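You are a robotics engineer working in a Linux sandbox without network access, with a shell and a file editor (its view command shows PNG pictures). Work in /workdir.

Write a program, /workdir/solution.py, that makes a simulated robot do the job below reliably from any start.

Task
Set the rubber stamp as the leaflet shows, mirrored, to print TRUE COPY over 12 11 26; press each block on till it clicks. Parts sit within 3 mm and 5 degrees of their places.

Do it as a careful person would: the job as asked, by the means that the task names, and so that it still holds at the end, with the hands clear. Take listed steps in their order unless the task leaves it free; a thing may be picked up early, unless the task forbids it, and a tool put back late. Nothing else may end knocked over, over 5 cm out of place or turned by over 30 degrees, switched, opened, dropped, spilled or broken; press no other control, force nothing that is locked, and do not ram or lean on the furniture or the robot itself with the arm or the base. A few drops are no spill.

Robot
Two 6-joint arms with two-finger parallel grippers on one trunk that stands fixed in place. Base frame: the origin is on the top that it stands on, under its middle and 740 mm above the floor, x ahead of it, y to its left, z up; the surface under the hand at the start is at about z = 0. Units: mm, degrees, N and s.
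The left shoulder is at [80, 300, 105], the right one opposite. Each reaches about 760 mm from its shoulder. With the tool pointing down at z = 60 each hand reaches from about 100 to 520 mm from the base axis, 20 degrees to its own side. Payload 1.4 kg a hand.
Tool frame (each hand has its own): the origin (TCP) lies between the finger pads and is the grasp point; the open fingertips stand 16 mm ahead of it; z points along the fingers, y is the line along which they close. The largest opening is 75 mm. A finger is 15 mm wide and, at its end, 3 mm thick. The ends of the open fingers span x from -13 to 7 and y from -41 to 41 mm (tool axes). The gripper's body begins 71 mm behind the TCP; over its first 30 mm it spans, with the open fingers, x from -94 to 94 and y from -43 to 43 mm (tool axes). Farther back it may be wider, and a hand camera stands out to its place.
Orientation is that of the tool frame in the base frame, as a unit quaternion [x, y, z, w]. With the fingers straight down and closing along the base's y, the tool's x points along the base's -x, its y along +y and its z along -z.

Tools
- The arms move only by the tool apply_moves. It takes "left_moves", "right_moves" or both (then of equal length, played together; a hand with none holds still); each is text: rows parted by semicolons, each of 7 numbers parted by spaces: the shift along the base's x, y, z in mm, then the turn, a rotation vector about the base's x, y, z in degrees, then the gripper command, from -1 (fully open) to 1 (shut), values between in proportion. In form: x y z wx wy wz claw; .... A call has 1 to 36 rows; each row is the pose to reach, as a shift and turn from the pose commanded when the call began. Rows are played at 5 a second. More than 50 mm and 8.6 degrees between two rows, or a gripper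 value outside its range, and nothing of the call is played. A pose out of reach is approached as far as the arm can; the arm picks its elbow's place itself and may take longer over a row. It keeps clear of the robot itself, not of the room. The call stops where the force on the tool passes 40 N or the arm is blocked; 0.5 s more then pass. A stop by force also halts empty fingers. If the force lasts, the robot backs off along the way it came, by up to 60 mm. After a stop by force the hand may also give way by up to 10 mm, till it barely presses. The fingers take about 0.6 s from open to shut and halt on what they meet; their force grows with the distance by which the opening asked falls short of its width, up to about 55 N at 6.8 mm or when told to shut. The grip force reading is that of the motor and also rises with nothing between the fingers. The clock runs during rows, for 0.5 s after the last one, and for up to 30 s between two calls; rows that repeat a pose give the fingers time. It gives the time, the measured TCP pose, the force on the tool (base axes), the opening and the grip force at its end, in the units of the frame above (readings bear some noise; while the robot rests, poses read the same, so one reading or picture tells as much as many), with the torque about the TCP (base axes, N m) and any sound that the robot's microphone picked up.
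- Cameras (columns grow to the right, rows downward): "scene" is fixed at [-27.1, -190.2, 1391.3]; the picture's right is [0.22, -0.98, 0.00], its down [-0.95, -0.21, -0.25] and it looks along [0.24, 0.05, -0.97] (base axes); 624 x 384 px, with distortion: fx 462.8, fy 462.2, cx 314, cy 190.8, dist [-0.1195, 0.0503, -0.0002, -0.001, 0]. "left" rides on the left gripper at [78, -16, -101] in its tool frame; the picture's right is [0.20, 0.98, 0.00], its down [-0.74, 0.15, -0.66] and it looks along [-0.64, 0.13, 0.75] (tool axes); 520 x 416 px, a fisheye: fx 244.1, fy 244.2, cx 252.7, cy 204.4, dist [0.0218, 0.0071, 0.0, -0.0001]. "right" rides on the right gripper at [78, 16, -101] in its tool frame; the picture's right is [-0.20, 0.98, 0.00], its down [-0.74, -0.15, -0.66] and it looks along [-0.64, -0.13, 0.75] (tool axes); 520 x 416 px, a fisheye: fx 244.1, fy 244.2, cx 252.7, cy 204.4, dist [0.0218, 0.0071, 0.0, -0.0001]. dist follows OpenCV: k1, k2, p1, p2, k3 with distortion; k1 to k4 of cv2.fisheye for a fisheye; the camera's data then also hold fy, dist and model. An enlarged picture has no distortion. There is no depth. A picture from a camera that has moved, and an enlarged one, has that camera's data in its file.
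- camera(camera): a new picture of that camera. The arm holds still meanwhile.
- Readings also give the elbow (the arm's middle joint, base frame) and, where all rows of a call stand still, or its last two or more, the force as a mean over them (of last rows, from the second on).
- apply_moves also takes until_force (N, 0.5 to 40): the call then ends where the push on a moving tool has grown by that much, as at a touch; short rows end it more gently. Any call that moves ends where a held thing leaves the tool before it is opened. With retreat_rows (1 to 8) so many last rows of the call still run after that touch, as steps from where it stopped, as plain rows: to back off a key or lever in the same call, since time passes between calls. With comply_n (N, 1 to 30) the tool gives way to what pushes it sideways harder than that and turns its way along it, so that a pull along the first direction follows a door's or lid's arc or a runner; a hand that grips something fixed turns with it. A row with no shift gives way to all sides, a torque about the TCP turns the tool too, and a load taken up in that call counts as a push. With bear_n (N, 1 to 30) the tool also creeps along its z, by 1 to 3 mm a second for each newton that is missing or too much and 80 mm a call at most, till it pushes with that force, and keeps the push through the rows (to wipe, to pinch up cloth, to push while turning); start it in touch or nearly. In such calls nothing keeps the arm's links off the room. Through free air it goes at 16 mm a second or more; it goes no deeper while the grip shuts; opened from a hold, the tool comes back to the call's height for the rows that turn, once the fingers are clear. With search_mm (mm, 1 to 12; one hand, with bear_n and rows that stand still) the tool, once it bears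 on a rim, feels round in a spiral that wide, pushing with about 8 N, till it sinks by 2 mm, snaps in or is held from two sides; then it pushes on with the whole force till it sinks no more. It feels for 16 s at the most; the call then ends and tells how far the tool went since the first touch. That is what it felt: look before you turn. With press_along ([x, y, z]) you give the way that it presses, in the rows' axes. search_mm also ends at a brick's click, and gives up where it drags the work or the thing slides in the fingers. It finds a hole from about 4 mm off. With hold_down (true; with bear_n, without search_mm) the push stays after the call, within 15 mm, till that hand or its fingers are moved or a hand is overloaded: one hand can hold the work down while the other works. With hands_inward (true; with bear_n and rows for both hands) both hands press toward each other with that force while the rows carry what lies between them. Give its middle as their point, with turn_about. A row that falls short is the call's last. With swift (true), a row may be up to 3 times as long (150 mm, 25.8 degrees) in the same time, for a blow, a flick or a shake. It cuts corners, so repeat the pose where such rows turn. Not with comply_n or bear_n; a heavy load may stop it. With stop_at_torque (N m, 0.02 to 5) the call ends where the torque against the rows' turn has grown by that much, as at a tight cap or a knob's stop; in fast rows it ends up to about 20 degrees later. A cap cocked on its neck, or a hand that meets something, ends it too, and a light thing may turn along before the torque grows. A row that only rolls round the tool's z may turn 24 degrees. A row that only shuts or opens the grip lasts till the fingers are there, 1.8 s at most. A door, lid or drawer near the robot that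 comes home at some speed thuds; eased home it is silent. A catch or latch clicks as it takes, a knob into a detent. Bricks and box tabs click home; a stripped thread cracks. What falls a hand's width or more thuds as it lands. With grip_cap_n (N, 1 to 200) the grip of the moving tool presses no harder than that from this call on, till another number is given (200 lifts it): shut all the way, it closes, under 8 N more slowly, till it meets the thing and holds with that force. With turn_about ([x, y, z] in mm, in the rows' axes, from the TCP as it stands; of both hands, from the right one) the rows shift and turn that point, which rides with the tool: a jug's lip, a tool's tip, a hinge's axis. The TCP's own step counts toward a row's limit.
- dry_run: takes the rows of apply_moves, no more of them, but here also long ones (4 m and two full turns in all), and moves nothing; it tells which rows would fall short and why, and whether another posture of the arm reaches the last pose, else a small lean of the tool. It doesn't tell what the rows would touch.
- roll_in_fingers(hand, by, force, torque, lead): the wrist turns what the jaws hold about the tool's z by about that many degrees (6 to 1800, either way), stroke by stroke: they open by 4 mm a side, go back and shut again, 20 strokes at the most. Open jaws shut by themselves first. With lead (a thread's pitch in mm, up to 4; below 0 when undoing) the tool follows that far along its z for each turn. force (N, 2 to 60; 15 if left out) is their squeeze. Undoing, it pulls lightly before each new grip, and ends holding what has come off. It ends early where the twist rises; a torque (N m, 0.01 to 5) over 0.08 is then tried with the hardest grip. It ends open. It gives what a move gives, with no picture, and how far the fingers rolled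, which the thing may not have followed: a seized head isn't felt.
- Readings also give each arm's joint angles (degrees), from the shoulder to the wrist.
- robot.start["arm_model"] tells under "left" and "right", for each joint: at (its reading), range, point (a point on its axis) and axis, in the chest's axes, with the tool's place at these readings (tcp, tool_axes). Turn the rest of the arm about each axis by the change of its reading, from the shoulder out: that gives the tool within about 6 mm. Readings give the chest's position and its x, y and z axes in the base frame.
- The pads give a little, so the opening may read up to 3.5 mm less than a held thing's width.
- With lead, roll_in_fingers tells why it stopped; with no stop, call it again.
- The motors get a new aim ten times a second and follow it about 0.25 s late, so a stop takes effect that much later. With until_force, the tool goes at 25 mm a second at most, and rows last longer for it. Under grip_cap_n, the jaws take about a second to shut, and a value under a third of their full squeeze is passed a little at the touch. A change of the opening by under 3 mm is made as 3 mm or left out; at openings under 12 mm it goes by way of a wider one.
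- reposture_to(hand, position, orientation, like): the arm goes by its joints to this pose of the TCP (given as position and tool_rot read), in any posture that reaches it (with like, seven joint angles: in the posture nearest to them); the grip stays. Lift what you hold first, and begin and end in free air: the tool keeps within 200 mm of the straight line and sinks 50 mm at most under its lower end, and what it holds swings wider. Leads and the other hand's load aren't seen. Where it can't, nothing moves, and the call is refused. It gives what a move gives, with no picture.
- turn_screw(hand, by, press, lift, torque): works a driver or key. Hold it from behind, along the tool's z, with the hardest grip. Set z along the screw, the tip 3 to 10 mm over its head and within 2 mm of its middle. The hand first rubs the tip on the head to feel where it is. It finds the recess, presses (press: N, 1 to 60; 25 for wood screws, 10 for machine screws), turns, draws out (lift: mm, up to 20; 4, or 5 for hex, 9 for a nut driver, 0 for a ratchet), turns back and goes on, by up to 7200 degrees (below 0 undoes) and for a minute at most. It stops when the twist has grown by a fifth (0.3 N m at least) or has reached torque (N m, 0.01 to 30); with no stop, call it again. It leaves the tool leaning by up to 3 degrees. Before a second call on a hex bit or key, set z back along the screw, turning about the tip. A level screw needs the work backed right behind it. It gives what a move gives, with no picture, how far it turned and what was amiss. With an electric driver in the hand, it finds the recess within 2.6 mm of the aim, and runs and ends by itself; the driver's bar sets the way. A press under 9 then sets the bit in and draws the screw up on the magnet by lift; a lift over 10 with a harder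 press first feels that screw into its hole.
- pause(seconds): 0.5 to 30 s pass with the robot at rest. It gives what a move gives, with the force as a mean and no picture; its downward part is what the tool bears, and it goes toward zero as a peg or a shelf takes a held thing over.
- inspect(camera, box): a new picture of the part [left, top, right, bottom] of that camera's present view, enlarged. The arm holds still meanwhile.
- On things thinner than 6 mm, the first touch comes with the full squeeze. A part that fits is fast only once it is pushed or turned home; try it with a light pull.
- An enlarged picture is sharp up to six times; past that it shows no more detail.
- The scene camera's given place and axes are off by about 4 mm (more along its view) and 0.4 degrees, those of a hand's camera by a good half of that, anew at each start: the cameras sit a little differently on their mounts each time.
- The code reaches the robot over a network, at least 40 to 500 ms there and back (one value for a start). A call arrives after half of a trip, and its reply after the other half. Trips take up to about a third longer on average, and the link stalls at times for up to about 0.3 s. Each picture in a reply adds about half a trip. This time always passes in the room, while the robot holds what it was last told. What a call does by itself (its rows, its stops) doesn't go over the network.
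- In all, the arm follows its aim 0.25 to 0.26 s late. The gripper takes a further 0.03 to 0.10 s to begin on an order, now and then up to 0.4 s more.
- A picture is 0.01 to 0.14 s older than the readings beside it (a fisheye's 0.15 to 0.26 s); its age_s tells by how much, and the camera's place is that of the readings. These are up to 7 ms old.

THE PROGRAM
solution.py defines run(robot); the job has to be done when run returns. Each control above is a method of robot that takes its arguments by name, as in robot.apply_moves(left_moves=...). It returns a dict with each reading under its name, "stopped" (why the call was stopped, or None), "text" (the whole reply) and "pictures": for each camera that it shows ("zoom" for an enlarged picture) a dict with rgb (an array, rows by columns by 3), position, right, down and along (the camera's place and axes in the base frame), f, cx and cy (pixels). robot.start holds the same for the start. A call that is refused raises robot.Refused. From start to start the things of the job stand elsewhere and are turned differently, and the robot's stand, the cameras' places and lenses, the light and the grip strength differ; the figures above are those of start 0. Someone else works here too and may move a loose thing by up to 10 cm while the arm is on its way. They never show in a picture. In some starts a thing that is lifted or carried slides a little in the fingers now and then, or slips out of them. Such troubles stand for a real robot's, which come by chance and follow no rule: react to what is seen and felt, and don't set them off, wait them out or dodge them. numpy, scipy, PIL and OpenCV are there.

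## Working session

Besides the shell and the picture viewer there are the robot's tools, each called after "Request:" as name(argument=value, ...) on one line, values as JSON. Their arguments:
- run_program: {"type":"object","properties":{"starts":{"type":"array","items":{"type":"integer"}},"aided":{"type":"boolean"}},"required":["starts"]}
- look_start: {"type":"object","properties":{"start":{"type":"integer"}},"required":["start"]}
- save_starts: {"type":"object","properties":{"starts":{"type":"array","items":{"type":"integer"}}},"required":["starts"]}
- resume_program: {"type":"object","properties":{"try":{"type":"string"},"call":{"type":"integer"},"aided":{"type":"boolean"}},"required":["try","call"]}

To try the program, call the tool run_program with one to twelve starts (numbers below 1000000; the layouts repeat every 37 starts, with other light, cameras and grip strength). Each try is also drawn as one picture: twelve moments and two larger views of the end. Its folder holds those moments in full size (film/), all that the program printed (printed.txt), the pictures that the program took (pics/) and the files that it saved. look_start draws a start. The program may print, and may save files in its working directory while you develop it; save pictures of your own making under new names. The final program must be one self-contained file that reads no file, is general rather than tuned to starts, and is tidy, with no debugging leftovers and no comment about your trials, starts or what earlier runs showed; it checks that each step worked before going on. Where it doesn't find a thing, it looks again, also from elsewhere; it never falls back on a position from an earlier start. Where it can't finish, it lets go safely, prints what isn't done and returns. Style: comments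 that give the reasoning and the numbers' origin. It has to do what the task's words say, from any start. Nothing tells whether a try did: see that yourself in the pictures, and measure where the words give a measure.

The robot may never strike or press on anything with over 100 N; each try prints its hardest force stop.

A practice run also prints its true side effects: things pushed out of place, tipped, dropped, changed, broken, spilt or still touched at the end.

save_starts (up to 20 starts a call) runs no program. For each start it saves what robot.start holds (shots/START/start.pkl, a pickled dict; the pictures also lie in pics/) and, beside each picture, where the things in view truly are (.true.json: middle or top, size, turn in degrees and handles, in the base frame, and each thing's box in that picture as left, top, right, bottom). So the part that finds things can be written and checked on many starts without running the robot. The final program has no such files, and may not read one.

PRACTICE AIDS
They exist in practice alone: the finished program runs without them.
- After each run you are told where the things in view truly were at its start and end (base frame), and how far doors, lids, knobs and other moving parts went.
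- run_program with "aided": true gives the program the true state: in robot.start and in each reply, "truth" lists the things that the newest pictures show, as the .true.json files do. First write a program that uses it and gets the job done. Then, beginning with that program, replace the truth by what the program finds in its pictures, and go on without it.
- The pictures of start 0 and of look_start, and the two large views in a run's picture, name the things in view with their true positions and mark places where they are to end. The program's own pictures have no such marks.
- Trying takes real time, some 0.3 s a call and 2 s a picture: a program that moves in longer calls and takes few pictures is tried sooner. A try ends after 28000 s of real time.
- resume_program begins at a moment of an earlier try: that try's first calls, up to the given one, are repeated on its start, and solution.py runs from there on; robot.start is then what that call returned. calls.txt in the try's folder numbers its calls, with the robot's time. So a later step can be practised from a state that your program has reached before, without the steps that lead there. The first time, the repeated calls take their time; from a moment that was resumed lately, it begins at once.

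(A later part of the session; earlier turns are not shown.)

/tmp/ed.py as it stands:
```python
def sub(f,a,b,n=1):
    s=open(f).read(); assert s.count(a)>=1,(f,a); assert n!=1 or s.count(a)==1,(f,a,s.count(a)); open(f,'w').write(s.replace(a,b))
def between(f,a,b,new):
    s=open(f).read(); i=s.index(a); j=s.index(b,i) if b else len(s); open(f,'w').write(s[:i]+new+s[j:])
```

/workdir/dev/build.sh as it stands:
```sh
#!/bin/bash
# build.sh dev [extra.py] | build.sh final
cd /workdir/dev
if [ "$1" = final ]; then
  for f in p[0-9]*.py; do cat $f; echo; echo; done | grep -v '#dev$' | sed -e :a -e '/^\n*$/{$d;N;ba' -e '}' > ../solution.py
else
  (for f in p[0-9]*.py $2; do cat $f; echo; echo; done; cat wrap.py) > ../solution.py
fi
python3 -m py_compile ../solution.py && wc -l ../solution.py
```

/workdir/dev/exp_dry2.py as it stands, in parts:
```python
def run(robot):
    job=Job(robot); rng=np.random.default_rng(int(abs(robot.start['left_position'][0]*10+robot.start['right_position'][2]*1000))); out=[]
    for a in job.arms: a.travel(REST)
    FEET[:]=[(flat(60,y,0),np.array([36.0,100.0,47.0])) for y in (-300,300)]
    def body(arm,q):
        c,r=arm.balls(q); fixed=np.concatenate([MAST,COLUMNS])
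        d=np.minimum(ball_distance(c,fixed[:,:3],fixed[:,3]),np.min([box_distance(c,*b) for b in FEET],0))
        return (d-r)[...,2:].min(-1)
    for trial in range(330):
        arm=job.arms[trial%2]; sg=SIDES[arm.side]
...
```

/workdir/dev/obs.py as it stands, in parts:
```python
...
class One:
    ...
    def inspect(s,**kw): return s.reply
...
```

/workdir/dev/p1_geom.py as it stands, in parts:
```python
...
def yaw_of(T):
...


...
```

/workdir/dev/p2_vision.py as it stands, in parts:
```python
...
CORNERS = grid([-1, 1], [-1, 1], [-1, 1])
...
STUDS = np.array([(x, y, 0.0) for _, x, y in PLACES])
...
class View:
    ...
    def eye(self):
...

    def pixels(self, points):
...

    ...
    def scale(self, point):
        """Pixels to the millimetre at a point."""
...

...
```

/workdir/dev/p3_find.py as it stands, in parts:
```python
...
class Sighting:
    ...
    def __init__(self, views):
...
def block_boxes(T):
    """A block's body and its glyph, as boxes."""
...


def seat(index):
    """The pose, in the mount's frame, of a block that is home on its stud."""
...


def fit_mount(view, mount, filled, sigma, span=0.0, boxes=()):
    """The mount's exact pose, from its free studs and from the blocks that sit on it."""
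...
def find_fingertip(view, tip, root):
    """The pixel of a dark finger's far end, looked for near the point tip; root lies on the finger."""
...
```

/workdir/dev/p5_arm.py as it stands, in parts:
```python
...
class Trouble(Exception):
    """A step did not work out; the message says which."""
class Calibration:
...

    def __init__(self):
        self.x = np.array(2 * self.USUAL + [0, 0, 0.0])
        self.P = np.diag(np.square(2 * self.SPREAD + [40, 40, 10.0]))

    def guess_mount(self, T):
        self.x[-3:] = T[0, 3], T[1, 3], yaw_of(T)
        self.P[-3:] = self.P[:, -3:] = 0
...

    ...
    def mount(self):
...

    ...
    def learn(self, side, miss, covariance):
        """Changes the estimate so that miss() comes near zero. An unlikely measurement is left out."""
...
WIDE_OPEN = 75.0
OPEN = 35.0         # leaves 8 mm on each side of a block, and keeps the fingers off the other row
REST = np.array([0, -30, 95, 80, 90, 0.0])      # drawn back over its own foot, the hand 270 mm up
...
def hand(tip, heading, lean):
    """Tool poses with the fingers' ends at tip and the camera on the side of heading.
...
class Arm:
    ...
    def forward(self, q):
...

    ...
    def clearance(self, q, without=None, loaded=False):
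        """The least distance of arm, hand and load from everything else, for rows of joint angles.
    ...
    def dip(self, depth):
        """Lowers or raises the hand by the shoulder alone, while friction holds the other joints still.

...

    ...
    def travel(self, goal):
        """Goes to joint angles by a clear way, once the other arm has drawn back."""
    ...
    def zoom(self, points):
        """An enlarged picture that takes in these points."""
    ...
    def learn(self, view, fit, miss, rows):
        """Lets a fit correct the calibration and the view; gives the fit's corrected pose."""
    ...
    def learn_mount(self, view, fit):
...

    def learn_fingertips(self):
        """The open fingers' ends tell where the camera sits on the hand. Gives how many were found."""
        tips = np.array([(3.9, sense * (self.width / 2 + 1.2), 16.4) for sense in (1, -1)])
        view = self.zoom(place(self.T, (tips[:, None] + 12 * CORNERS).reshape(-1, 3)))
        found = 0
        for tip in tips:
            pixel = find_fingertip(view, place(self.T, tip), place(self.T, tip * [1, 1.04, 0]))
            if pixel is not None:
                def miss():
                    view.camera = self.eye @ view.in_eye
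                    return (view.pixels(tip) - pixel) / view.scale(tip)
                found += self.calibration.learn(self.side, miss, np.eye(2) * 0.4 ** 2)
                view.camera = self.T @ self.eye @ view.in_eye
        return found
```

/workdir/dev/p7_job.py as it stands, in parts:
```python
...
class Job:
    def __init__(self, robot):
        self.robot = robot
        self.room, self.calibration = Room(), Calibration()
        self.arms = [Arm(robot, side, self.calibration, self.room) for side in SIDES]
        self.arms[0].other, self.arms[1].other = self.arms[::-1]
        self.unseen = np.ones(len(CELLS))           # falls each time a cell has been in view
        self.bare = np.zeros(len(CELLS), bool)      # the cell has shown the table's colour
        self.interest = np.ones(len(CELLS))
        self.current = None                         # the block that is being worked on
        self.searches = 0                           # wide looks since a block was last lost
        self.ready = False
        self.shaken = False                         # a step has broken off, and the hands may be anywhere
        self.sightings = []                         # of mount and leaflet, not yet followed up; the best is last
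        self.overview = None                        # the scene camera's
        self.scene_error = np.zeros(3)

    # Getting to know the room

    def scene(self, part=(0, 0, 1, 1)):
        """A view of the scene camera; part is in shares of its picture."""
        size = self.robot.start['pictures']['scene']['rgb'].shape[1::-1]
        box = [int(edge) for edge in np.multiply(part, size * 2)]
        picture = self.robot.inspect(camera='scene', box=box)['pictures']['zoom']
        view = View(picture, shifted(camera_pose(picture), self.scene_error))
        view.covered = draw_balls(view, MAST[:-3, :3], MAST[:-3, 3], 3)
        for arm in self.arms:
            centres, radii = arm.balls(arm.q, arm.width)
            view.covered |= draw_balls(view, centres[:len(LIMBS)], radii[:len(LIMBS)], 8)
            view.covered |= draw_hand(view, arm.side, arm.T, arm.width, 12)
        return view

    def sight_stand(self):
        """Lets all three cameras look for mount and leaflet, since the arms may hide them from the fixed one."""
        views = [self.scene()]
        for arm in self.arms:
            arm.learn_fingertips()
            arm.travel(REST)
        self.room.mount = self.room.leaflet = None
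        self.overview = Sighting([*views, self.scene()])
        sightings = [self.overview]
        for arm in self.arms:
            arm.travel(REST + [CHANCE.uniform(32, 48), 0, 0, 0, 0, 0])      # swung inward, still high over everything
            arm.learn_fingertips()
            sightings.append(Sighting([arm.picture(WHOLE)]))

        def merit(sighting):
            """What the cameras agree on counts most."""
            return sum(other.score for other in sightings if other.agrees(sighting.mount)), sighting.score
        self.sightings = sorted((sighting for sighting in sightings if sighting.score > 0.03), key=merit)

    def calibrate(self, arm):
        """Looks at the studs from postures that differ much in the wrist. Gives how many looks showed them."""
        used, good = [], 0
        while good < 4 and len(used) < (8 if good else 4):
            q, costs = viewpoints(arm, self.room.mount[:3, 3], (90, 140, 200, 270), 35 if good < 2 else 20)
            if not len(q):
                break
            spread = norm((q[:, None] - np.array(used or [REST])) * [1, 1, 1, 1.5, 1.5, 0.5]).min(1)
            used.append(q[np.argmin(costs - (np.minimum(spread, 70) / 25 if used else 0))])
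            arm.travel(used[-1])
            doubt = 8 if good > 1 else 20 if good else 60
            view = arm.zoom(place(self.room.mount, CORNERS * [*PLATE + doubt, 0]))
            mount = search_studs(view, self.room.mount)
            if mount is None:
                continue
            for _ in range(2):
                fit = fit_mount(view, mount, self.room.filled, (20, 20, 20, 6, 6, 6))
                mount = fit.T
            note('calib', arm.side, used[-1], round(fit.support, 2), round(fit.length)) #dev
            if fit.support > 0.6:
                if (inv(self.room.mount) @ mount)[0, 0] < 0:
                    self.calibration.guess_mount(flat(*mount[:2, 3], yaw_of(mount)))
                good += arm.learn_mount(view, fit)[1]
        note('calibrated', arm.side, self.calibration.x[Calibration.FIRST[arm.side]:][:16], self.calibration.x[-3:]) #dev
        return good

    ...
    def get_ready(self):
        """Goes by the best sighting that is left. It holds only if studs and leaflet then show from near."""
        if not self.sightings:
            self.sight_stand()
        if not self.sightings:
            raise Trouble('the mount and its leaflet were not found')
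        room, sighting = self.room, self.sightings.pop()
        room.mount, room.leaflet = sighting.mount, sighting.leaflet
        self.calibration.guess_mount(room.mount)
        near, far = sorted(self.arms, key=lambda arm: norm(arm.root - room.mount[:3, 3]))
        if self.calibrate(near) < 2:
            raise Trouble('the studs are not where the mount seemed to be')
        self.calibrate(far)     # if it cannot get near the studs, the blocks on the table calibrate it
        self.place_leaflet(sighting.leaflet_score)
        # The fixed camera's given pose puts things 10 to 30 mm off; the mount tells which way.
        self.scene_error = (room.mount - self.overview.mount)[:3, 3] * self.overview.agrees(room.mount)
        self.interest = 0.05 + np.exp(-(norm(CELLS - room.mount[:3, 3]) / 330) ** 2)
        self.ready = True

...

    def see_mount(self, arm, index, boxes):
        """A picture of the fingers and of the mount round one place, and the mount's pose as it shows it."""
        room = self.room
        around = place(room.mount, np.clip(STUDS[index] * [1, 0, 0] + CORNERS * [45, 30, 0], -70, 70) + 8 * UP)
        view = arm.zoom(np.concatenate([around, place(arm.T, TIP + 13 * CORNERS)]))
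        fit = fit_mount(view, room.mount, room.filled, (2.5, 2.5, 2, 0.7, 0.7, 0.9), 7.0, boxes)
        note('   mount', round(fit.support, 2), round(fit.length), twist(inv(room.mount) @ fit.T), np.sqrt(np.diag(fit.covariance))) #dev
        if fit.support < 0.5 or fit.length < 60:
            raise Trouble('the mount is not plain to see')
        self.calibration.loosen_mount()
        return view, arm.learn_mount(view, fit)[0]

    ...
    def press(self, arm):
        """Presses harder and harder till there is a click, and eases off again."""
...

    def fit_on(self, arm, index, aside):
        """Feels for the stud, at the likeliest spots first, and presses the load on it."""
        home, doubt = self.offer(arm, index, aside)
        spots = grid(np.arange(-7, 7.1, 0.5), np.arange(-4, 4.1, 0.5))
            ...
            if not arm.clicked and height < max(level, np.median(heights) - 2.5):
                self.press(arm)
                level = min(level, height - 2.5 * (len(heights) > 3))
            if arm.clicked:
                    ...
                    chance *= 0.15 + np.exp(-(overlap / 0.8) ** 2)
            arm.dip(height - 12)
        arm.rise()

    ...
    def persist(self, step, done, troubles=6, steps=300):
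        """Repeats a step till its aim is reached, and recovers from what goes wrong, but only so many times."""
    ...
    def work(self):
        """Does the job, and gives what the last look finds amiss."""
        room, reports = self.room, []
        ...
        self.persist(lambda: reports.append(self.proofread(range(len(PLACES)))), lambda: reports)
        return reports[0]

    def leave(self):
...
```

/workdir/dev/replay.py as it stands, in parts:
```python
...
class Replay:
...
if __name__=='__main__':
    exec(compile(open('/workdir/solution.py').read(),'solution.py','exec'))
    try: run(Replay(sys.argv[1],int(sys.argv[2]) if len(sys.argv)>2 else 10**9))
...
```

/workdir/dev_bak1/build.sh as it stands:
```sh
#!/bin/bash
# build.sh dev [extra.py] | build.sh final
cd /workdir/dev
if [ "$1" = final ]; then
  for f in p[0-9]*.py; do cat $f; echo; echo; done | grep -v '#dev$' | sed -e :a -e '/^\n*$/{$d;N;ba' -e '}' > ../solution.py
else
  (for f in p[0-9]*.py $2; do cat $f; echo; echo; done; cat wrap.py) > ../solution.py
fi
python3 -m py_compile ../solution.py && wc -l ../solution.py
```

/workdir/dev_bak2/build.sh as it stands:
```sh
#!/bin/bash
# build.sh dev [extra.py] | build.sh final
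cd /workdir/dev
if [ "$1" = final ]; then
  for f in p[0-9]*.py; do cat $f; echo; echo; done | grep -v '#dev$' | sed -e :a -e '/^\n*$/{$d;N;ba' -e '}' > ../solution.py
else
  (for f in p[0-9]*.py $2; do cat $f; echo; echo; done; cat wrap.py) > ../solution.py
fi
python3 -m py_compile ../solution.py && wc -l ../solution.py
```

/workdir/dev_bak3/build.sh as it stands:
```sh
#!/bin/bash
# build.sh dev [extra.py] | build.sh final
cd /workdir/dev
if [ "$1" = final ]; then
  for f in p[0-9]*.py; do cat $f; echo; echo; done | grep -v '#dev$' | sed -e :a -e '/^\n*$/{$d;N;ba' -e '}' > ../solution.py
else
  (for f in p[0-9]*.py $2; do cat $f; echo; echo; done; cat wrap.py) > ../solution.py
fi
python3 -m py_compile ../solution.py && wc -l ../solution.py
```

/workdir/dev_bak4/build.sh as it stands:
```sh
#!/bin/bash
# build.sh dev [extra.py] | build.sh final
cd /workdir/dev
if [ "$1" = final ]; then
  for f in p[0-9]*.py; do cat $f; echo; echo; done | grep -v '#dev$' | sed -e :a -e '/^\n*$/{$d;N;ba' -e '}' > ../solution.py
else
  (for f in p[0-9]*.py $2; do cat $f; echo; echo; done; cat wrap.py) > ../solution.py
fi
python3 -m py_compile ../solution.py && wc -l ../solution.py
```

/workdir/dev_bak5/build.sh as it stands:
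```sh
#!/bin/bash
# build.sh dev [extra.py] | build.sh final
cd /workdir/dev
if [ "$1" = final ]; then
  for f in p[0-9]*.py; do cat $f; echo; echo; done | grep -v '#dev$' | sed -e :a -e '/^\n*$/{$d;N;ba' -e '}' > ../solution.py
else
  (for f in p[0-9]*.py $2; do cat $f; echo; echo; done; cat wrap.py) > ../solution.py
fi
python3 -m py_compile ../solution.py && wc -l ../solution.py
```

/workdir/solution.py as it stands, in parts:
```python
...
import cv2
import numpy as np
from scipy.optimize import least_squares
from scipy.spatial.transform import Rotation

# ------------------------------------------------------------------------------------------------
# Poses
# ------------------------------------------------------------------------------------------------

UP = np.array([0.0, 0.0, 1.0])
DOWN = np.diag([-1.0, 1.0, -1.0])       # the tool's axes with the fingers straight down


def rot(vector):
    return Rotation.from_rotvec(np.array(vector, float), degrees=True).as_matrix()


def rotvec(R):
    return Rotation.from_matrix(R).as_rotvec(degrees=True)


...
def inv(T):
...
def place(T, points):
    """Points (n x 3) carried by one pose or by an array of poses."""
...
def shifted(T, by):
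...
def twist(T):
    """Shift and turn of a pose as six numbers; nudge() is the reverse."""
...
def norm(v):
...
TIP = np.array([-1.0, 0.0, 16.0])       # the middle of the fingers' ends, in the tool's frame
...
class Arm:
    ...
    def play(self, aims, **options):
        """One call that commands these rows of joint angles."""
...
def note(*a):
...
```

```bash
cd /workdir/dev; cat > /tmp/a.py <<'E'
import pickle
s,L=pickle.load(open('/workdir/runs/029_start137/log.pkl','rb'))
calls={k:(L[k-1][0],L[k-1][1],L[k-1][2].get('right_position')) for k in range(1088,1169)}
src='CALLS=%r\n'%calls+'''
import numpy as np
def show(robot,k):
    r=robot.inspect(**CALLS[1088][1])
    t=r['truth']
    if k==1090: print(str(t)[:600])
    for e in t:
        s=str(e)
        if 'mount' in str(e.get('name')) or str(e.get('name')).split()[-1].strip('"') in ('E',) or ' E' in str(e.get('name')) or '_E' in str(e.get('name')):
            print(k,{a:b for a,b in e.items() if a not in ('size','box','boxes','handles')})
def run(robot):
    show(robot,1090)
    for k in range(1091,1167):
        n,kw,p=CALLS[k]
        r=getattr(robot,n)(**kw)
        if r.get('heard'): print(k,r['heard'])
        if k in (1091,1098,1102,1110,1114,1122,1125,1163,1164,1166):
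            print(k,np.round(np.subtract(r['right_position'],p),1)); show(robot,k)
'''
open('/workdir/solution.py','w').write(src)
E
python3 - < /tmp/a.py; python3 -m py_compile ../solution.py; ls /workdir/shots | head -3; python3 -c "
import json,glob
f=glob.glob('/workdir/shots/*/pics/*scene*.true.json')[0]
t=json.load(open(f)); print(str(t)[:900])"
```

```text
0
1
10
{'time_s': 0.0, 'things': [{'name': 'letter t block', 'centre': [197.0, -175.0, 7.0], 'size': [15.0, 18.0, 19.0], 'yaw': -149.0, 'tilt': 90, 'foot_top_z': [0.0, 15.0], 'box': [374, 308, 385, 321]}, {'name': 'letter r block', 'centre': [433.0, 195.0, 7.0], 'size': [15.0, 18.0, 19.0], 'yaw': -36.0, 'tilt': 90, 'foot_top_z': [0.0, 15.0], 'box': [342, 156, 350, 165]}, {'name': 'letter u block', 'centre': [386.0, 416.0, 7.0], 'size': [15.0, 18.0, 19.0], 'yaw': -30.0, 'tilt': 90, 'foot_top_z': [0.0, 15.0], 'box': [279, 120, 286, 129]}, {'name': 'letter e block', 'centre': [442.0, -168.0, 7.0], 'size': [15.0, 18.0, 19.0], 'yaw': -163.0, 'tilt': 90, 'foot_top_z': [0.0, 15.0]}, {'name': 'letter c block', 'centre': [413.0, 115.0, 7.0], 'size': [15.0, 18.0, 19.0], 'yaw': -41.0, 'tilt': 90, 'foot_top_z': [0.0, 15.0], 'box': [357, 178, 365, 186]}, {'name': 'letter o block', 'centre': [177.0, 377.0, 7
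```

```bash
cd /workdir; python3 - <<'E'
import re
s=open('solution.py').read()
a=s.index("    if k==1090: print"); b=s.index("def run(robot)")
s=s[:a]+'''    if isinstance(t,dict): t=t.get('things',t)
    for e in t:
        if any(w in e['name'] for w in ('mount','stamp','letter e')) and 'leaflet' not in e['name']:
            print('  ',k,e['name'],e.get('centre',e.get('top')),e.get('yaw'),e.get('tilt'))
'''+s[b:]
open('solution.py','w').write(s)
E
python3 -m py_compile solution.py; python3 -c "
import json,glob
f=glob.glob('/workdir/shots/*/pics/*scene*.true.json')[0]
t=json.load(open(f)); print([e['name'] for e in t['things']])"
```

```text
['letter t block', 'letter r block', 'letter u block', 'letter e block', 'letter c block', 'letter o block', 'letter p block', 'letter y block', 'figure one block', 'figure two block', 'figure one block', 'figure one block', 'figure two block', 'figure six block', 'stamp mount', 'leaflet']
```

Request:
resume_program(try="029_start137", call=1090, aided=true)

```text
start 137: the program ran to its end; ended at 2211 s after 87 calls; force stops 0; side effects: vr stamp type2 is still touched; vr stamp type3 is still touched; picture: runs/030_start137/film.png
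truly, at the start (base frame, mm): letter t block middle [84.0, -110.0, 7.0], turned 82.0 degrees; letter r block middle [126.0, 32.0, 7.0], turned 108.0 degrees; letter u block middle [132.0, 103.0, 7.0], turned -25.0 degrees; letter e block middle [329.0, -383.0, 7.0], turned -38.0 degrees; letter c block middle [402.0, -224.0, 7.0], turned -143.0 degrees; letter o block middle [99.0, -33.0, 7.0], turned 123.0 degrees; letter p block middle [315.0, -127.0, 7.0], turned -61.0 degrees; letter y block middle [33.0, 87.0, 7.0], turned 1.0 degrees; figure one block middle [141.0, -301.0, 7.0], turned 138.0 degrees; figure two block middle [334.0, 110.0, 7.0], turned 105.0 degrees; figure one block middle [396.0, -302.0, 7.0], turned 18.0 degrees; figure one block middle [64.0, -173.0, 7.0], turned 171.0 degrees; figure two block middle [328.0, -30.0, 7.0], turned -31.0 degrees; figure six block middle [243.0, 78.0, 7.0], turned 72.0 degrees; stamp mount middle [225.0, -105.0, 51.0], turned -86.0 degrees; leaflet middle [552.0, -44.0, 133.0], turned -91.0 degrees
truly, at the end (base frame, mm): letter t block middle [251.0, -173.0, 136.0], turned -85.0 degrees; letter r block middle [250.0, -157.0, 136.0], turned -85.0 degrees; letter u block middle [248.0, -141.0, 136.0], turned -86.0 degrees; letter e block middle [246.0, -124.0, 138.0], turned -85.0 degrees; letter c block middle [402.0, -224.0, 7.0], turned -143.0 degrees; letter o block middle [198.0, 118.0, 9.0], turned -117.0 degrees; letter p block middle [328.0, -221.0, 9.0], turned -126.0 degrees; letter y block middle [271.0, 44.0, 9.0], turned -58.0 degrees; figure one block middle [270.0, -297.0, 9.0], turned -98.0 degrees; figure two block middle [328.0, 107.0, 9.0], turned -140.0 degrees; figure one block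 middle [396.0, -302.0, 7.0], turned 18.0 degrees; figure one block middle [64.0, -173.0, 7.0], turned 171.0 degrees; figure two block middle [328.0, -30.0, 7.0], turned -31.0 degrees; figure six block middle [199.0, 51.0, 9.0], turned 177.0 degrees; stamp mount middle [225.0, -115.0, 95.0], turned -85.0 degrees; leaflet middle [552.0, -44.0, 133.0], turned -91.0 degrees
   1090 letter e block [246.0, -116.0, 105.0] -85.0 8
   1090 stamp mount [226.0, -106.0, 51.0] -86.0 0
1091 [-0.2  0.   0.2]
   1091 letter e block [246.0, -117.0, 97.0] -86.0 6
   1091 stamp mount [226.0, -106.0, 51.0] -86.0 0
1098 [-0.4  1.2 -0.5]
   1098 letter e block [246.0, -114.0, 96.0] -85.0 11
   1098 stamp mount [226.0, -106.0, 51.0] -86.0 0
1102 [0.  0.1 0.1]
   1102 letter e block [247.0, -117.0, 106.0] -85.0 11
   1102 stamp mount [226.0, -106.0, 51.0] -86.0 0
1110 [0.3 0.4 0.1]
   1110 letter e block [246.0, -115.0, 93.0] -86.0 11
   1110 stamp mount [226.0, -106.0, 51.0] -86.0 0
1114 [-0.3  0.8 -0.2]
   1114 letter e block [245.0, -116.0, 102.0] -86.0 10
   1114 stamp mount [225.0, -105.0, 59.0] -86.0 1
1122 [1.6 1.  1.4]
   1122 letter e block [247.0, -115.0, 95.0] -85.0 10
   1122 stamp mount [222.0, -105.0, 55.0] -86.0 7
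1125 [ 0.5  0.5 -1.5]
   1125 letter e block [247.0, -116.0, 106.0] -85.0 7
   1125 stamp mount [225.0, -105.0, 63.0] -86.0 2
1163 [ 0.3 -0.2 -0.6]
   1163 letter e block [247.0, -123.0, 100.0] -84.0 12
   1163 stamp mount [222.0, -116.0, 59.0] -85.0 7
1164 [ 1.2 -0.3  0.6]
   1164 letter e block [247.0, -123.0, 109.0] -85.0 10
   1164 stamp mount [226.0, -114.0, 66.0] -85.0 1
1166 [ 0.7 -0.2  0.2]
   1166 letter e block [246.0, -124.0, 138.0] -85.0 10
   1166 stamp mount [225.0, -115.0, 95.0] -85.0 2
```

```bash
cd /workdir; python3 - <<'E'
s=open('solution.py').read()
b=s.index("def run(robot)")
s=s[:b]+'''def play(robot,ks):
    for k in ks:
        n,kw,p=CALLS[k]
        r=getattr(robot,n)(**kw)
        if r.get('heard'): print(k,r['heard'])
def fingers(robot,c):
    r=robot.apply_moves(right_moves='; '.join(['0 0 0 0 0 0 %.3f'%c]*3),grip_cap_n=35.0)
    print('fingers',r['right_width'],r.get('heard'))
def run(robot):
    play(robot,range(1091,1111)); show(robot,'wedged')
    fingers(robot,1-2*35/75); show(robot,'open')
    fingers(robot,1); show(robot,'shut')
    play(robot,range(1104,1111)); show(robot,'pressed')
    fingers(robot,1-2*35/75); show(robot,'open')
    fingers(robot,1); show(robot,'shut')
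    play(robot,range(1104,1111)); show(robot,'pressed')
'''
open('solution.py','w').write(s)
E
python3 -m py_compile solution.py; cp solution.py /tmp/exp_wedge.py
```

```text
(no output)
```

Request:
resume_program(try="029_start137", call=1090, aided=true)

```text
start 137: the program ran to its end; ended at 2156 s after 45 calls; force stops 0; side effects: vr stamp type3 is still touched; picture: runs/031_start137/film.png
truly, at the start (base frame, mm): letter t block middle [84.0, -110.0, 7.0], turned 82.0 degrees; letter r block middle [126.0, 32.0, 7.0], turned 108.0 degrees; letter u block middle [132.0, 103.0, 7.0], turned -25.0 degrees; letter e block middle [329.0, -383.0, 7.0], turned -38.0 degrees; letter c block middle [402.0, -224.0, 7.0], turned -143.0 degrees; letter o block middle [99.0, -33.0, 7.0], turned 123.0 degrees; letter p block middle [315.0, -127.0, 7.0], turned -61.0 degrees; letter y block middle [33.0, 87.0, 7.0], turned 1.0 degrees; figure one block middle [141.0, -301.0, 7.0], turned 138.0 degrees; figure two block middle [334.0, 110.0, 7.0], turned 105.0 degrees; figure one block middle [396.0, -302.0, 7.0], turned 18.0 degrees; figure one block middle [64.0, -173.0, 7.0], turned 171.0 degrees; figure two block middle [328.0, -30.0, 7.0], turned -31.0 degrees; figure six block middle [243.0, 78.0, 7.0], turned 72.0 degrees; stamp mount middle [225.0, -105.0, 51.0], turned -86.0 degrees; leaflet middle [552.0, -44.0, 133.0], turned -91.0 degrees
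truly, at the end (base frame, mm): letter t block middle [250.0, -165.0, 93.0], turned -86.0 degrees; letter r block middle [249.0, -149.0, 93.0], turned -86.0 degrees; letter u block middle [248.0, -133.0, 93.0], turned -88.0 degrees; letter e block middle [246.0, -117.0, 93.0], turned -86.0 degrees; letter c block middle [402.0, -224.0, 7.0], turned -143.0 degrees; letter o block middle [198.0, 118.0, 9.0], turned -117.0 degrees; letter p block middle [328.0, -221.0, 9.0], turned -126.0 degrees; letter y block middle [271.0, 44.0, 9.0], turned -58.0 degrees; figure one block middle [270.0, -297.0, 9.0], turned -98.0 degrees; figure two block middle [328.0, 107.0, 9.0], turned -140.0 degrees; figure one block middle [396.0, -302.0, 7.0], turned 18.0 degrees; figure one block middle [64.0, -173.0, 7.0], turned 171.0 degrees; figure two block middle [328.0, -30.0, 7.0], turned -31.0 degrees; figure six block middle [199.0, 51.0, 9.0], turned 177.0 degrees; stamp mount middle [226.0, -106.0, 52.0], turned -86.0 degrees; leaflet middle [552.0, -44.0, 133.0], turned -91.0 degrees
   wedged letter e block [246.0, -116.0, 93.0] -86.0 10
   wedged stamp mount [226.0, -106.0, 51.0] -86.0 0
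fingers 35.1 None
   open letter e block [246.0, -117.0, 93.0] -84.0 0
   open stamp mount [226.0, -106.0, 51.0] -86.0 0
fingers 17.3 None
   shut letter e block [246.0, -118.0, 93.0] -86.0 2
   shut stamp mount [226.0, -106.0, 51.0] -86.0 0
1107 snap
   pressed letter e block [246.0, -117.0, 92.0] -86.0 0
   pressed stamp mount [226.0, -106.0, 51.0] -86.0 0
fingers 35.3 None
   open letter e block [246.0, -117.0, 91.0] -86.0 0
   open stamp mount [226.0, -106.0, 51.0] -86.0 0
fingers 16.9 None
   shut letter e block [246.0, -117.0, 92.0] -86.0 1
   shut stamp mount [225.0, -106.0, 51.0] -86.0 0
   pressed letter e block [246.0, -117.0, 93.0] -86.0 0
   pressed stamp mount [226.0, -106.0, 52.0] -86.0 0
```

```bash
cd /workdir; cp -r dev dev_bak6; cd dev; cat > /tmp/a.py <<'E'
exec(open('ed.py').read())
sub('p5_arm.py','''    def __init__(self):
        self.x = np.array(2 * self.USUAL + [0, 0, 0.0])
''','''    def __init__(self):
        self.start_over()

    def start_over(self):
        self.x = np.array(2 * self.USUAL + [0, 0, 0.0])
''')
between('p5_arm.py','    def learn_fingertips(self):',None,'''    def learn_fingertips(self, opening):
        """The open fingers' ends tell where the camera sits on the hand.

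        A dark thing behind a finger can pass for its end, so the hand is turned till two pictures agree on each.
        """
        self.travel(REST)
        self.fingers(opening)
        tips = np.array([(3.9, sense * (self.width / 2 + 1.2), 16.4) for sense in (1, -1)])
        found, agreed = ([], []), {}
        for swing, roll in ((0, 0), (0, 40), (0, -40), (0, -80), (-25, 0), (0, 80), (25, 20)):
            self.travel(REST + [swing, 0, 0, 0, 0, roll])
            view = self.zoom(place(self.T, (tips[:, None] + 12 * CORNERS).reshape(-1, 3)))
            view.camera = self.eye @ view.in_eye        # all that follows is in the tool's frame
            for k, tip in enumerate(tips):
                pixel = find_fingertip(view, tip, tip * [1, 1.04, 0])
                note('   tip', self.side, opening, k, None if pixel is None else (pixel - view.pixels(tip)) / view.scale(tip)) #dev
                if pixel is not None:
                    alike = [other for other in found[k] if norm(other - pixel) < 0.8 * view.scale(tip)]
                    found[k].append(pixel)
                    if alike:
                        agreed[k] = np.mean([pixel, *alike], 0)
            if len(agreed) == len(tips):
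                break
        for k, pixel in agreed.items():
            def miss():
                view.camera = self.eye @ view.in_eye
                return (view.pixels(tips[k]) - pixel) / view.scale(tips[k])
            self.calibration.learn(self.side, miss, np.eye(2) * 0.4 ** 2)
''')
sub('p7_job.py','''        for arm in self.arms:
            arm.learn_fingertips()
            arm.travel(REST)
''','''        for arm in self.arms:
            arm.travel(REST)
''')
sub('p7_job.py','''            arm.learn_fingertips()
            sightings''','''            sightings''')
sub('p7_job.py','''        used, good = [], 0
''','''        for opening in (WIDE_OPEN, OPEN):
            arm.learn_fingertips(opening)
        used, good, odd = [], 0, 0
''')
sub('p7_job.py','''                good += arm.learn_mount(view, fit)[1]
''','''                agreed = arm.learn_mount(view, fit)[1]
                good, odd = good + agreed, odd + (not agreed)
            if odd > 1:
                raise Trouble(f'the {arm.side} camera\\'s looks at the studs do not agree')
''')
sub('p7_job.py','''        self.calibration.guess_mount(room.mount)
        near, far''','''        self.calibration.start_over()
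        self.calibration.guess_mount(room.mount)
        near, far''')
sub('p7_job.py','''    def see_mount(self, arm, index, boxes):
        """A picture of the fingers and of the mount round one place, and the mount's pose as it shows it."""
        room = self.room
        around = place(room.mount, np.clip(STUDS[index] * [1, 0, 0] + CORNERS * [45, 30, 0], -70, 70) + 8 * UP)
        view = arm.zoom(np.concatenate([around, place(arm.T, TIP + 13 * CORNERS)]))
''','''    def view_place(self, arm, index):
        """A picture of the fingers and of the mount round one place."""
        around = place(self.room.mount, np.clip(STUDS[index] * [1, 0, 0] + CORNERS * [45, 30, 0], -70, 70) + 8 * UP)
        return arm.zoom(np.concatenate([around, place(arm.T, TIP + 13 * CORNERS)]))

    def see_mount(self, arm, index, boxes):
        """A view of a place, and the mount's pose as it shows it."""
        room, view = self.room, self.view_place(arm, index)
''')
sub('p7_job.py','''    def fit_on(self, arm, index, aside):
''','''    def lifts_mount(self, arm, index):
        """A light pull of 6 mm, less than the cradle's rim is high. Tells whether the mount comes up with the load."""
        def fit(view, mount):
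            boxes = block_boxes(arm.carried)
            return fit_mount(view, mount, self.room.filled, (2.5, 2.5, 2, 1.5, 1.5, 0.9), 7.0, boxes)
        low, before = arm.T, fit(self.view_place(arm, index), self.room.mount)
        arm.dip(-6)
        view, taken_along = self.view_place(arm, index), arm.T @ inv(low) @ before.T
        after = max(fit(view, before.T), fit(view, taken_along), key=lambda each: each.length)
        risen, pulled = ((place(T, STUDS[index]) - place(before.T, STUDS[index]))[2] for T in (after.T, taken_along))
        note('PULL', round(risen, 1), round(pulled, 1), round(before.support, 2), round(after.support, 2), twist(inv(before.T) @ after.T), arm.force) #dev
        return min(before.support, after.support) > 0.45 and risen > max(pulled / 2, 2)

    def press_home(self, arm, index):
        """A block that is askew in the fingers may wedge on its stud. Let go for a moment, it rights itself there."""
        for _ in range(3):
            self.press(arm)
            if arm.clicked or not self.lifts_mount(arm, index):
                return
            arm.dip(8)
            arm.fingers(OPEN)
            arm.fingers(0.0)
            arm.held = inv(arm.T @ arm.eye) @ shifted(self.room.mount @ seat(index), 2 * UP)
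        # To pull any further would tear the mount out of its cradle, so the block stays.
        arm.clicked, self.faults[index] = True, 'is fast, but was not heard to click'

    def fit_on(self, arm, index, aside):
''')
sub('p7_job.py','''                self.press(arm)
                level =''','''                self.press_home(arm, index)
                level =''')
sub('p7_job.py','''            arm.dip(height - 12)
''','''            arm.dip((inv(home) @ arm.carried)[2, 3] - 12)
''')
sub('p7_job.py','''        self.scene_error = np.zeros(3)
''','''        self.scene_error = np.zeros(3)
        self.faults = {}                            # what is amiss with a place, by its index
''')
sub('p7_job.py','''        return reports[0]
''','''        return {**self.faults, **reports[0]}
''')
sub('p7_job.py','''"""Does the job, and gives what the last look finds amiss."""''','''"""Does the job, has a last look, and gives what is amiss."""''')
E
python3 - < /tmp/a.py; tail -5 p5_arm.py; grep -n "class View" -A60 p2_vision.py | grep -n "camera\|cached\|property" ; grep -n "def fit_mount" -A22 p3_find.py; ./build.sh dev
cat > /tmp/b.py <<'E'
import pickle,numpy as np
from replay import Replay
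g={'__name__':'x'}; exec(compile(open('/workdir/solution.py').read(),'s','exec'),g)
j=g['Job'](Replay('029_start137'))
for a in j.arms:
    q=np.array([g['REST']+[s,0,0,0,0,r] for s,r in ((0, 0), (0, 40), (0, -40), (0, -80), (-25, 0), (0, 80), (25, 20))])
    print(a.side,a.clearance(q), a.forward(q)[:,:3,3][0])
E
python3 - < /tmp/b.py
```

```text
        for k, pixel in agreed.items():
            def miss():
                view.camera = self.eye @ view.in_eye
                return (view.pixels(tips[k]) - pixel) / view.scale(tips[k])
            self.calibration.learn(self.side, miss, np.eye(2) * 0.4 ** 2)
2:83-    """An enlarged (so undistorted) picture, its camera's pose, and its colours sorted by material."""
4:85-    def __init__(self, picture, camera):
5:86-        self.camera = camera
27:108-    @property
29:110-        return self.camera[:3, 3]
32:113-        p = (np.asarray(points, float) - self.eye) @ self.camera[:3, :3]
38:119-        rays = np.concatenate([xy, np.ones_like(xy[..., :1])], -1) @ self.camera[:3, :3].T
43:124-        return self.f / max((point - self.eye) @ self.camera[:3, 2], 1.0)
125:def fit_mount(view, mount, filled, sigma, span=0.0, boxes=()):
126-    """The mount's exact pose, from its free studs and from the blocks that sit on it."""
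127-    eye = place(inv(mount), view.eye)
128-    boxes = [(inv(mount) @ T, half + 1.5) for T, half in boxes]
129-    edges = []
130-    for index, stud in enumerate(STUDS):
131-        if index in filled:
132-            edges.append(box_edges(BLOCK, BLOCK_ROUNDING, eye, seat(index)[:3, 3]))
133-            boxes += block_boxes(seat(index))
134-        else:
135-            edges.append(box_edges(STUD, STUD_ROUNDING, eye, stud + [0, 0, STUD[2]], shiny=True))
136-    edges = np.concatenate(edges)
137-    edges = edges[~hidden(eye, edges[:, 0], boxes)]
138-    return fit_edges(view, mount, lambda T: edges, sigma, span)
139-
140-
141-def fit_block(view, expected, sigma, span=0.0, boxes=()):
142-    """A block's exact pose. The glyph and the given boxes may hide some of its edges."""
143-    def edges_at(T):
144-        edges = box_edges(BLOCK, BLOCK_ROUNDING, place(inv(T), view.eye))
145-        return edges[~hidden(view.eye, place(T, edges[:, 0]), block_boxes(T)[1:] + list(boxes))]
146-    return fit_edges(view, expected, edges_at, sigma, span)
147-
2451 ../solution.py
right [75.85 83.49 83.49 83.49 75.85 83.49 83.53] [ 243.92 -299.99  268.41]
left [75.85 83.48 83.48 83.48 75.85 83.48 83.53] [243.94 299.99 268.4 ]
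```

```bash
cd /workdir/dev; cat > exp_ready.py <<'E'
def _work(self):
    self.persist(self.get_ready, lambda: self.ready)
    print('READY', self.room.mount[:2, 3].round(), round(yaw_of(self.room.mount)), self.calibration.x[10:13], self.calibration.x[31:34])
    raise Trouble('only the first phase was asked for')
Job.work = _work
E
./build.sh dev exp_ready.py
```

```text
2458 ../solution.py
```

Request:
run_program(starts=[137,24,83,32,129])

```text
start 137: the program ran to its end; ended at 154 s after 59 calls; force stops 0; side effects: none; picture: runs/032_start137/film.png
truly, at the start (base frame, mm): letter t block middle [84.0, -110.0, 7.0], turned 82.0 degrees; letter r block middle [126.0, 32.0, 7.0], turned 108.0 degrees; letter u block middle [132.0, 103.0, 7.0], turned -25.0 degrees; letter e block middle [329.0, -383.0, 7.0], turned -38.0 degrees; letter c block middle [402.0, -224.0, 7.0], turned -143.0 degrees; letter o block middle [99.0, -33.0, 7.0], turned 123.0 degrees; letter p block middle [315.0, -127.0, 7.0], turned -61.0 degrees; letter y block middle [33.0, 87.0, 7.0], turned 1.0 degrees; figure one block middle [141.0, -301.0, 7.0], turned 138.0 degrees; figure two block middle [334.0, 110.0, 7.0], turned 105.0 degrees; figure one block middle [396.0, -302.0, 7.0], turned 18.0 degrees; figure one block middle [64.0, -173.0, 7.0], turned 171.0 degrees; figure two block middle [328.0, -30.0, 7.0], turned -31.0 degrees; figure six block middle [243.0, 78.0, 7.0], turned 72.0 degrees; stamp mount middle [225.0, -105.0, 51.0], turned -86.0 degrees; leaflet middle [552.0, -44.0, 133.0], turned -91.0 degrees
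truly, at the end (base frame, mm): letter t block middle [84.0, -110.0, 7.0], turned 82.0 degrees; letter r block middle [126.0, 32.0, 7.0], turned 108.0 degrees; letter u block middle [132.0, 103.0, 7.0], turned -25.0 degrees; letter e block middle [329.0, -383.0, 7.0], turned -38.0 degrees; letter c block middle [402.0, -224.0, 7.0], turned -143.0 degrees; letter o block middle [99.0, -33.0, 7.0], turned 123.0 degrees; letter p block middle [315.0, -127.0, 7.0], turned -61.0 degrees; letter y block middle [33.0, 87.0, 7.0], turned 1.0 degrees; figure one block middle [141.0, -301.0, 7.0], turned 138.0 degrees; figure two block middle [334.0, 110.0, 7.0], turned 105.0 degrees; figure one block middle [396.0, -302.0, 7.0], turned 18.0 degrees; figure one block middle [64.0, -173.0, 7.0], turned 171.0 degrees; figure two block middle [328.0, -30.0, 7.0], turned -31.0 degrees; figure six block middle [243.0, 78.0, 7.0], turned 72.0 degrees; stamp mount middle [225.0, -105.0, 51.0], turned -86.0 degrees; leaflet middle [552.0, -44.0, 133.0], turned -91.0 degrees
READY [ 225. -105.] -87 [-1.56 -0.68 -1.05] [-0.04 -3.28 -2.14]
Not done: only the first phase was asked for. Still to set: T R U E C O P Y 1 2 1 1 2 6
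calls 59 real s 249 cpu 6

start 24: the program ran to its end; ended at 138 s after 69 calls; force stops 0; side effects: none; picture: runs/032_start24/film.png
truly, at the start (base frame, mm): letter t block middle [63.0, 110.0, 7.0], turned -175.0 degrees; letter r block middle [220.0, -76.0, 7.0], turned 92.0 degrees; letter u block middle [359.0, -76.0, 7.0], turned 122.0 degrees; letter e block middle [323.0, 33.0, 7.0], turned -133.0 degrees; letter c block middle [120.0, 169.0, 7.0], turned -95.0 degrees; letter o block middle [315.0, 282.0, 7.0], turned 153.0 degrees; letter p block middle [213.0, -144.0, 7.0], turned 45.0 degrees; letter y block middle [168.0, 215.0, 7.0], turned -28.0 degrees; figure one block middle [157.0, -10.0, 7.0], turned -69.0 degrees; figure two block middle [311.0, 137.0, 7.0], turned -74.0 degrees; figure one block middle [300.0, 224.0, 7.0], turned 22.0 degrees; figure one block middle [264.0, -77.0, 7.0], turned 84.0 degrees; figure two block middle [252.0, 361.0, 7.0], turned -164.0 degrees; figure six block middle [133.0, 28.0, 7.0], turned -89.0 degrees; leaflet middle [499.0, 202.0, 133.0], turned -77.0 degrees; stamp mount middle [220.0, 65.0, 51.0], turned -81.0 degrees
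truly, at the end (base frame, mm): letter t block middle [63.0, 110.0, 7.0], turned -175.0 degrees; letter r block middle [220.0, -76.0, 7.0], turned 92.0 degrees; letter u block middle [359.0, -76.0, 7.0], turned 122.0 degrees; letter e block middle [323.0, 33.0, 7.0], turned -133.0 degrees; letter o block middle [315.0, 282.0, 7.0], turned 153.0 degrees; letter p block middle [213.0, -144.0, 7.0], turned 45.0 degrees; letter y block middle [168.0, 215.0, 7.0], turned -28.0 degrees; figure two block middle [311.0, 137.0, 7.0], turned -74.0 degrees; figure one block middle [300.0, 224.0, 7.0], turned 22.0 degrees; figure one block middle [264.0, -77.0, 7.0], turned 84.0 degrees; figure two block middle [252.0, 361.0, 7.0], turned -164.0 degrees; stamp mount middle [220.0, 65.0, 51.0], turned -81.0 degrees; leaflet middle [499.0, 202.0, 133.0], turned -77.0 degrees
READY [218.  64.] -81 [-2.88 -1.61  2.26] [-0.45  0.29  1.96]
Not done: only the first phase was asked for. Still to set: T R U E C O P Y 1 2 1 1 2 6
calls 69 real s 241 cpu 7

start 83: the program ran to its end; ended at 124 s after 58 calls; force stops 0; side effects: none; picture: runs/032_start83/film.png
truly, at the start (base frame, mm): letter t block middle [370.0, -247.0, 7.0], turned 48.0 degrees; letter r block middle [414.0, 81.0, 7.0], turned 88.0 degrees; letter u block middle [325.0, 55.0, 7.0], turned -102.0 degrees; letter e block middle [257.0, 31.0, 7.0], turned 146.0 degrees; letter c block middle [499.0, -200.0, 7.0], turned -119.0 degrees; letter o block middle [149.0, 14.0, 7.0], turned 138.0 degrees; letter p block middle [313.0, -280.0, 7.0], turned 128.0 degrees; letter y block middle [168.0, -224.0, 7.0], turned -12.0 degrees; figure one block middle [489.0, -89.0, 7.0], turned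 -152.0 degrees; figure two block middle [272.0, 199.0, 7.0], turned 11.0 degrees; figure one block middle [399.0, -292.0, 7.0], turned 73.0 degrees; figure one block middle [335.0, -327.0, 7.0], turned 153.0 degrees; figure two block middle [392.0, -84.0, 7.0], turned 16.0 degrees; figure six block middle [223.0, -245.0, 7.0], turned 52.0 degrees; stamp mount middle [296.0, -143.0, 51.0], turned -77.0 degrees; leaflet middle [613.0, -18.0, 133.0], turned -78.0 degrees
truly, at the end (base frame, mm): letter t block middle [370.0, -247.0, 7.0], turned 48.0 degrees; letter r block middle [414.0, 81.0, 7.0], turned 88.0 degrees; letter u block middle [325.0, 55.0, 7.0], turned -102.0 degrees; letter e block middle [257.0, 31.0, 7.0], turned 146.0 degrees; letter c block middle [499.0, -200.0, 7.0], turned -119.0 degrees; letter o block middle [149.0, 14.0, 7.0], turned 138.0 degrees; letter p block middle [313.0, -280.0, 7.0], turned 128.0 degrees; letter y block middle [168.0, -224.0, 7.0], turned -12.0 degrees; figure one block middle [489.0, -89.0, 7.0], turned -152.0 degrees; figure two block middle [272.0, 199.0, 7.0], turned 11.0 degrees; figure one block middle [399.0, -292.0, 7.0], turned 73.0 degrees; figure one block middle [335.0, -327.0, 7.0], turned 153.0 degrees; figure two block middle [392.0, -84.0, 7.0], turned 16.0 degrees; figure six block middle [223.0, -245.0, 7.0], turned 52.0 degrees; stamp mount middle [296.0, -143.0, 51.0], turned -77.0 degrees
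READY [ 296. -144.] -76 [-1.77 -1.02  2.74] [-2.21 -0.28 -1.86]
Not done: only the first phase was asked for. Still to set: T R U E C O P Y 1 2 1 1 2 6
calls 58 real s 200 cpu 6

start 32: the program ran to its end; ended at 115 s after 54 calls; force stops 0; side effects: none; picture: runs/032_start32/film.png
truly, at the start (base frame, mm): letter t block middle [116.0, 30.0, 7.0], turned -103.0 degrees; letter r block middle [225.0, -201.0, 7.0], turned 165.0 degrees; letter u block middle [375.0, 194.0, 7.0], turned 122.0 degrees; letter e block middle [288.0, 184.0, 7.0], turned 119.0 degrees; letter c block middle [366.0, 4.0, 7.0], turned -110.0 degrees; letter o block middle [257.0, 222.0, 7.0], turned -115.0 degrees; letter p block middle [259.0, -141.0, 7.0], turned -63.0 degrees; letter y block middle [242.0, 275.0, 7.0], turned -101.0 degrees; figure one block middle [393.0, -289.0, 7.0], turned 19.0 degrees; figure two block middle [268.0, -198.0, 7.0], turned -156.0 degrees; figure one block middle [121.0, -99.0, 7.0], turned 87.0 degrees; figure one block middle [149.0, -193.0, 7.0], turned -10.0 degrees; figure two block middle [329.0, 119.0, 7.0], turned 25.0 degrees; figure six block middle [180.0, 269.0, 7.0], turned 178.0 degrees; leaflet middle [570.0, 75.0, 133.0], turned -93.0 degrees; stamp mount middle [265.0, 3.0, 51.0], turned -86.0 degrees
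truly, at the end (base frame, mm): letter r block middle [225.0, -201.0, 7.0], turned 165.0 degrees; letter u block middle [375.0, 194.0, 7.0], turned 122.0 degrees; letter e block middle [288.0, 184.0, 7.0], turned 119.0 degrees; letter c block middle [366.0, 4.0, 7.0], turned -110.0 degrees; letter o block middle [257.0, 222.0, 7.0], turned -115.0 degrees; letter p block middle [259.0, -141.0, 7.0], turned -63.0 degrees; letter y block middle [242.0, 275.0, 7.0], turned -101.0 degrees; figure one block middle [393.0, -289.0, 7.0], turned 19.0 degrees; figure two block middle [268.0, -198.0, 7.0], turned -156.0 degrees; figure two block middle [329.0, 119.0, 7.0], turned 25.0 degrees; figure six block middle [180.0, 269.0, 7.0], turned 178.0 degrees; stamp mount middle [265.0, 3.0, 51.0], turned -86.0 degrees; leaflet middle [570.0, 75.0, 133.0], turned -93.0 degrees
READY [265.   3.] -86 [-4.46  1.6  -2.28] [-2.5  -2.7  -2.36]
Not done: only the first phase was asked for. Still to set: T R U E C O P Y 1 2 1 1 2 6
calls 54 real s 186 cpu 6

start 129: the program ran to its end; ended at 112 s after 59 calls; force stops 0; side effects: none; picture: runs/032_start129/film.png
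truly, at the start (base frame, mm): letter t block middle [225.0, 163.0, 7.0], turned -94.0 degrees; letter r block middle [541.0, 142.0, 7.0], turned -109.0 degrees; letter u block middle [644.0, 314.0, 7.0], turned -112.0 degrees; letter e block middle [345.0, 19.0, 7.0], turned -6.0 degrees; letter c block middle [105.0, 56.0, 7.0], turned -103.0 degrees; letter o block middle [313.0, 415.0, 7.0], turned 105.0 degrees; letter p block middle [492.0, 119.0, 7.0], turned -136.0 degrees; letter y block middle [574.0, 383.0, 7.0], turned -60.0 degrees; figure one block middle [127.0, 121.0, 7.0], turned 152.0 degrees; figure two block middle [571.0, 462.0, 7.0], turned 16.0 degrees; figure one block middle [434.0, 11.0, 7.0], turned 167.0 degrees; figure one block middle [247.0, -56.0, 7.0], turned -146.0 degrees; figure two block middle [326.0, 246.0, 7.0], turned -5.0 degrees; figure six block middle [455.0, 87.0, 7.0], turned 67.0 degrees; stamp mount middle [422.0, 184.0, 51.0], turned -144.0 degrees; leaflet middle [678.0, -11.0, 133.0], turned -140.0 degrees
truly, at the end (base frame, mm): letter t block middle [225.0, 163.0, 7.0], turned -94.0 degrees; letter r block middle [541.0, 142.0, 7.0], turned -109.0 degrees; letter u block middle [644.0, 314.0, 7.0], turned -112.0 degrees; letter e block middle [345.0, 19.0, 7.0], turned -6.0 degrees; letter c block middle [105.0, 56.0, 7.0], turned -103.0 degrees; letter o block middle [313.0, 415.0, 7.0], turned 105.0 degrees; letter p block middle [492.0, 119.0, 7.0], turned -136.0 degrees; letter y block middle [574.0, 383.0, 7.0], turned -60.0 degrees; figure one block middle [127.0, 121.0, 7.0], turned 152.0 degrees; figure two block middle [571.0, 462.0, 7.0], turned 16.0 degrees; figure one block middle [434.0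, 11.0, 7.0], turned 167.0 degrees; figure one block middle [247.0, -56.0, 7.0], turned -146.0 degrees; figure two block middle [326.0, 246.0, 7.0], turned -5.0 degrees; figure six block middle [455.0, 87.0, 7.0], turned 67.0 degrees; stamp mount middle [422.0, 184.0, 51.0], turned -144.0 degrees
READY [423. 185.] -144 [ 0.78 -0.86  1.61] [-0.88  0.46 -1.05]
Not done: only the first phase was asked for. Still to set: T R U E C O P Y 1 2 1 1 2 6
calls 59 real s 182 cpu 6
```

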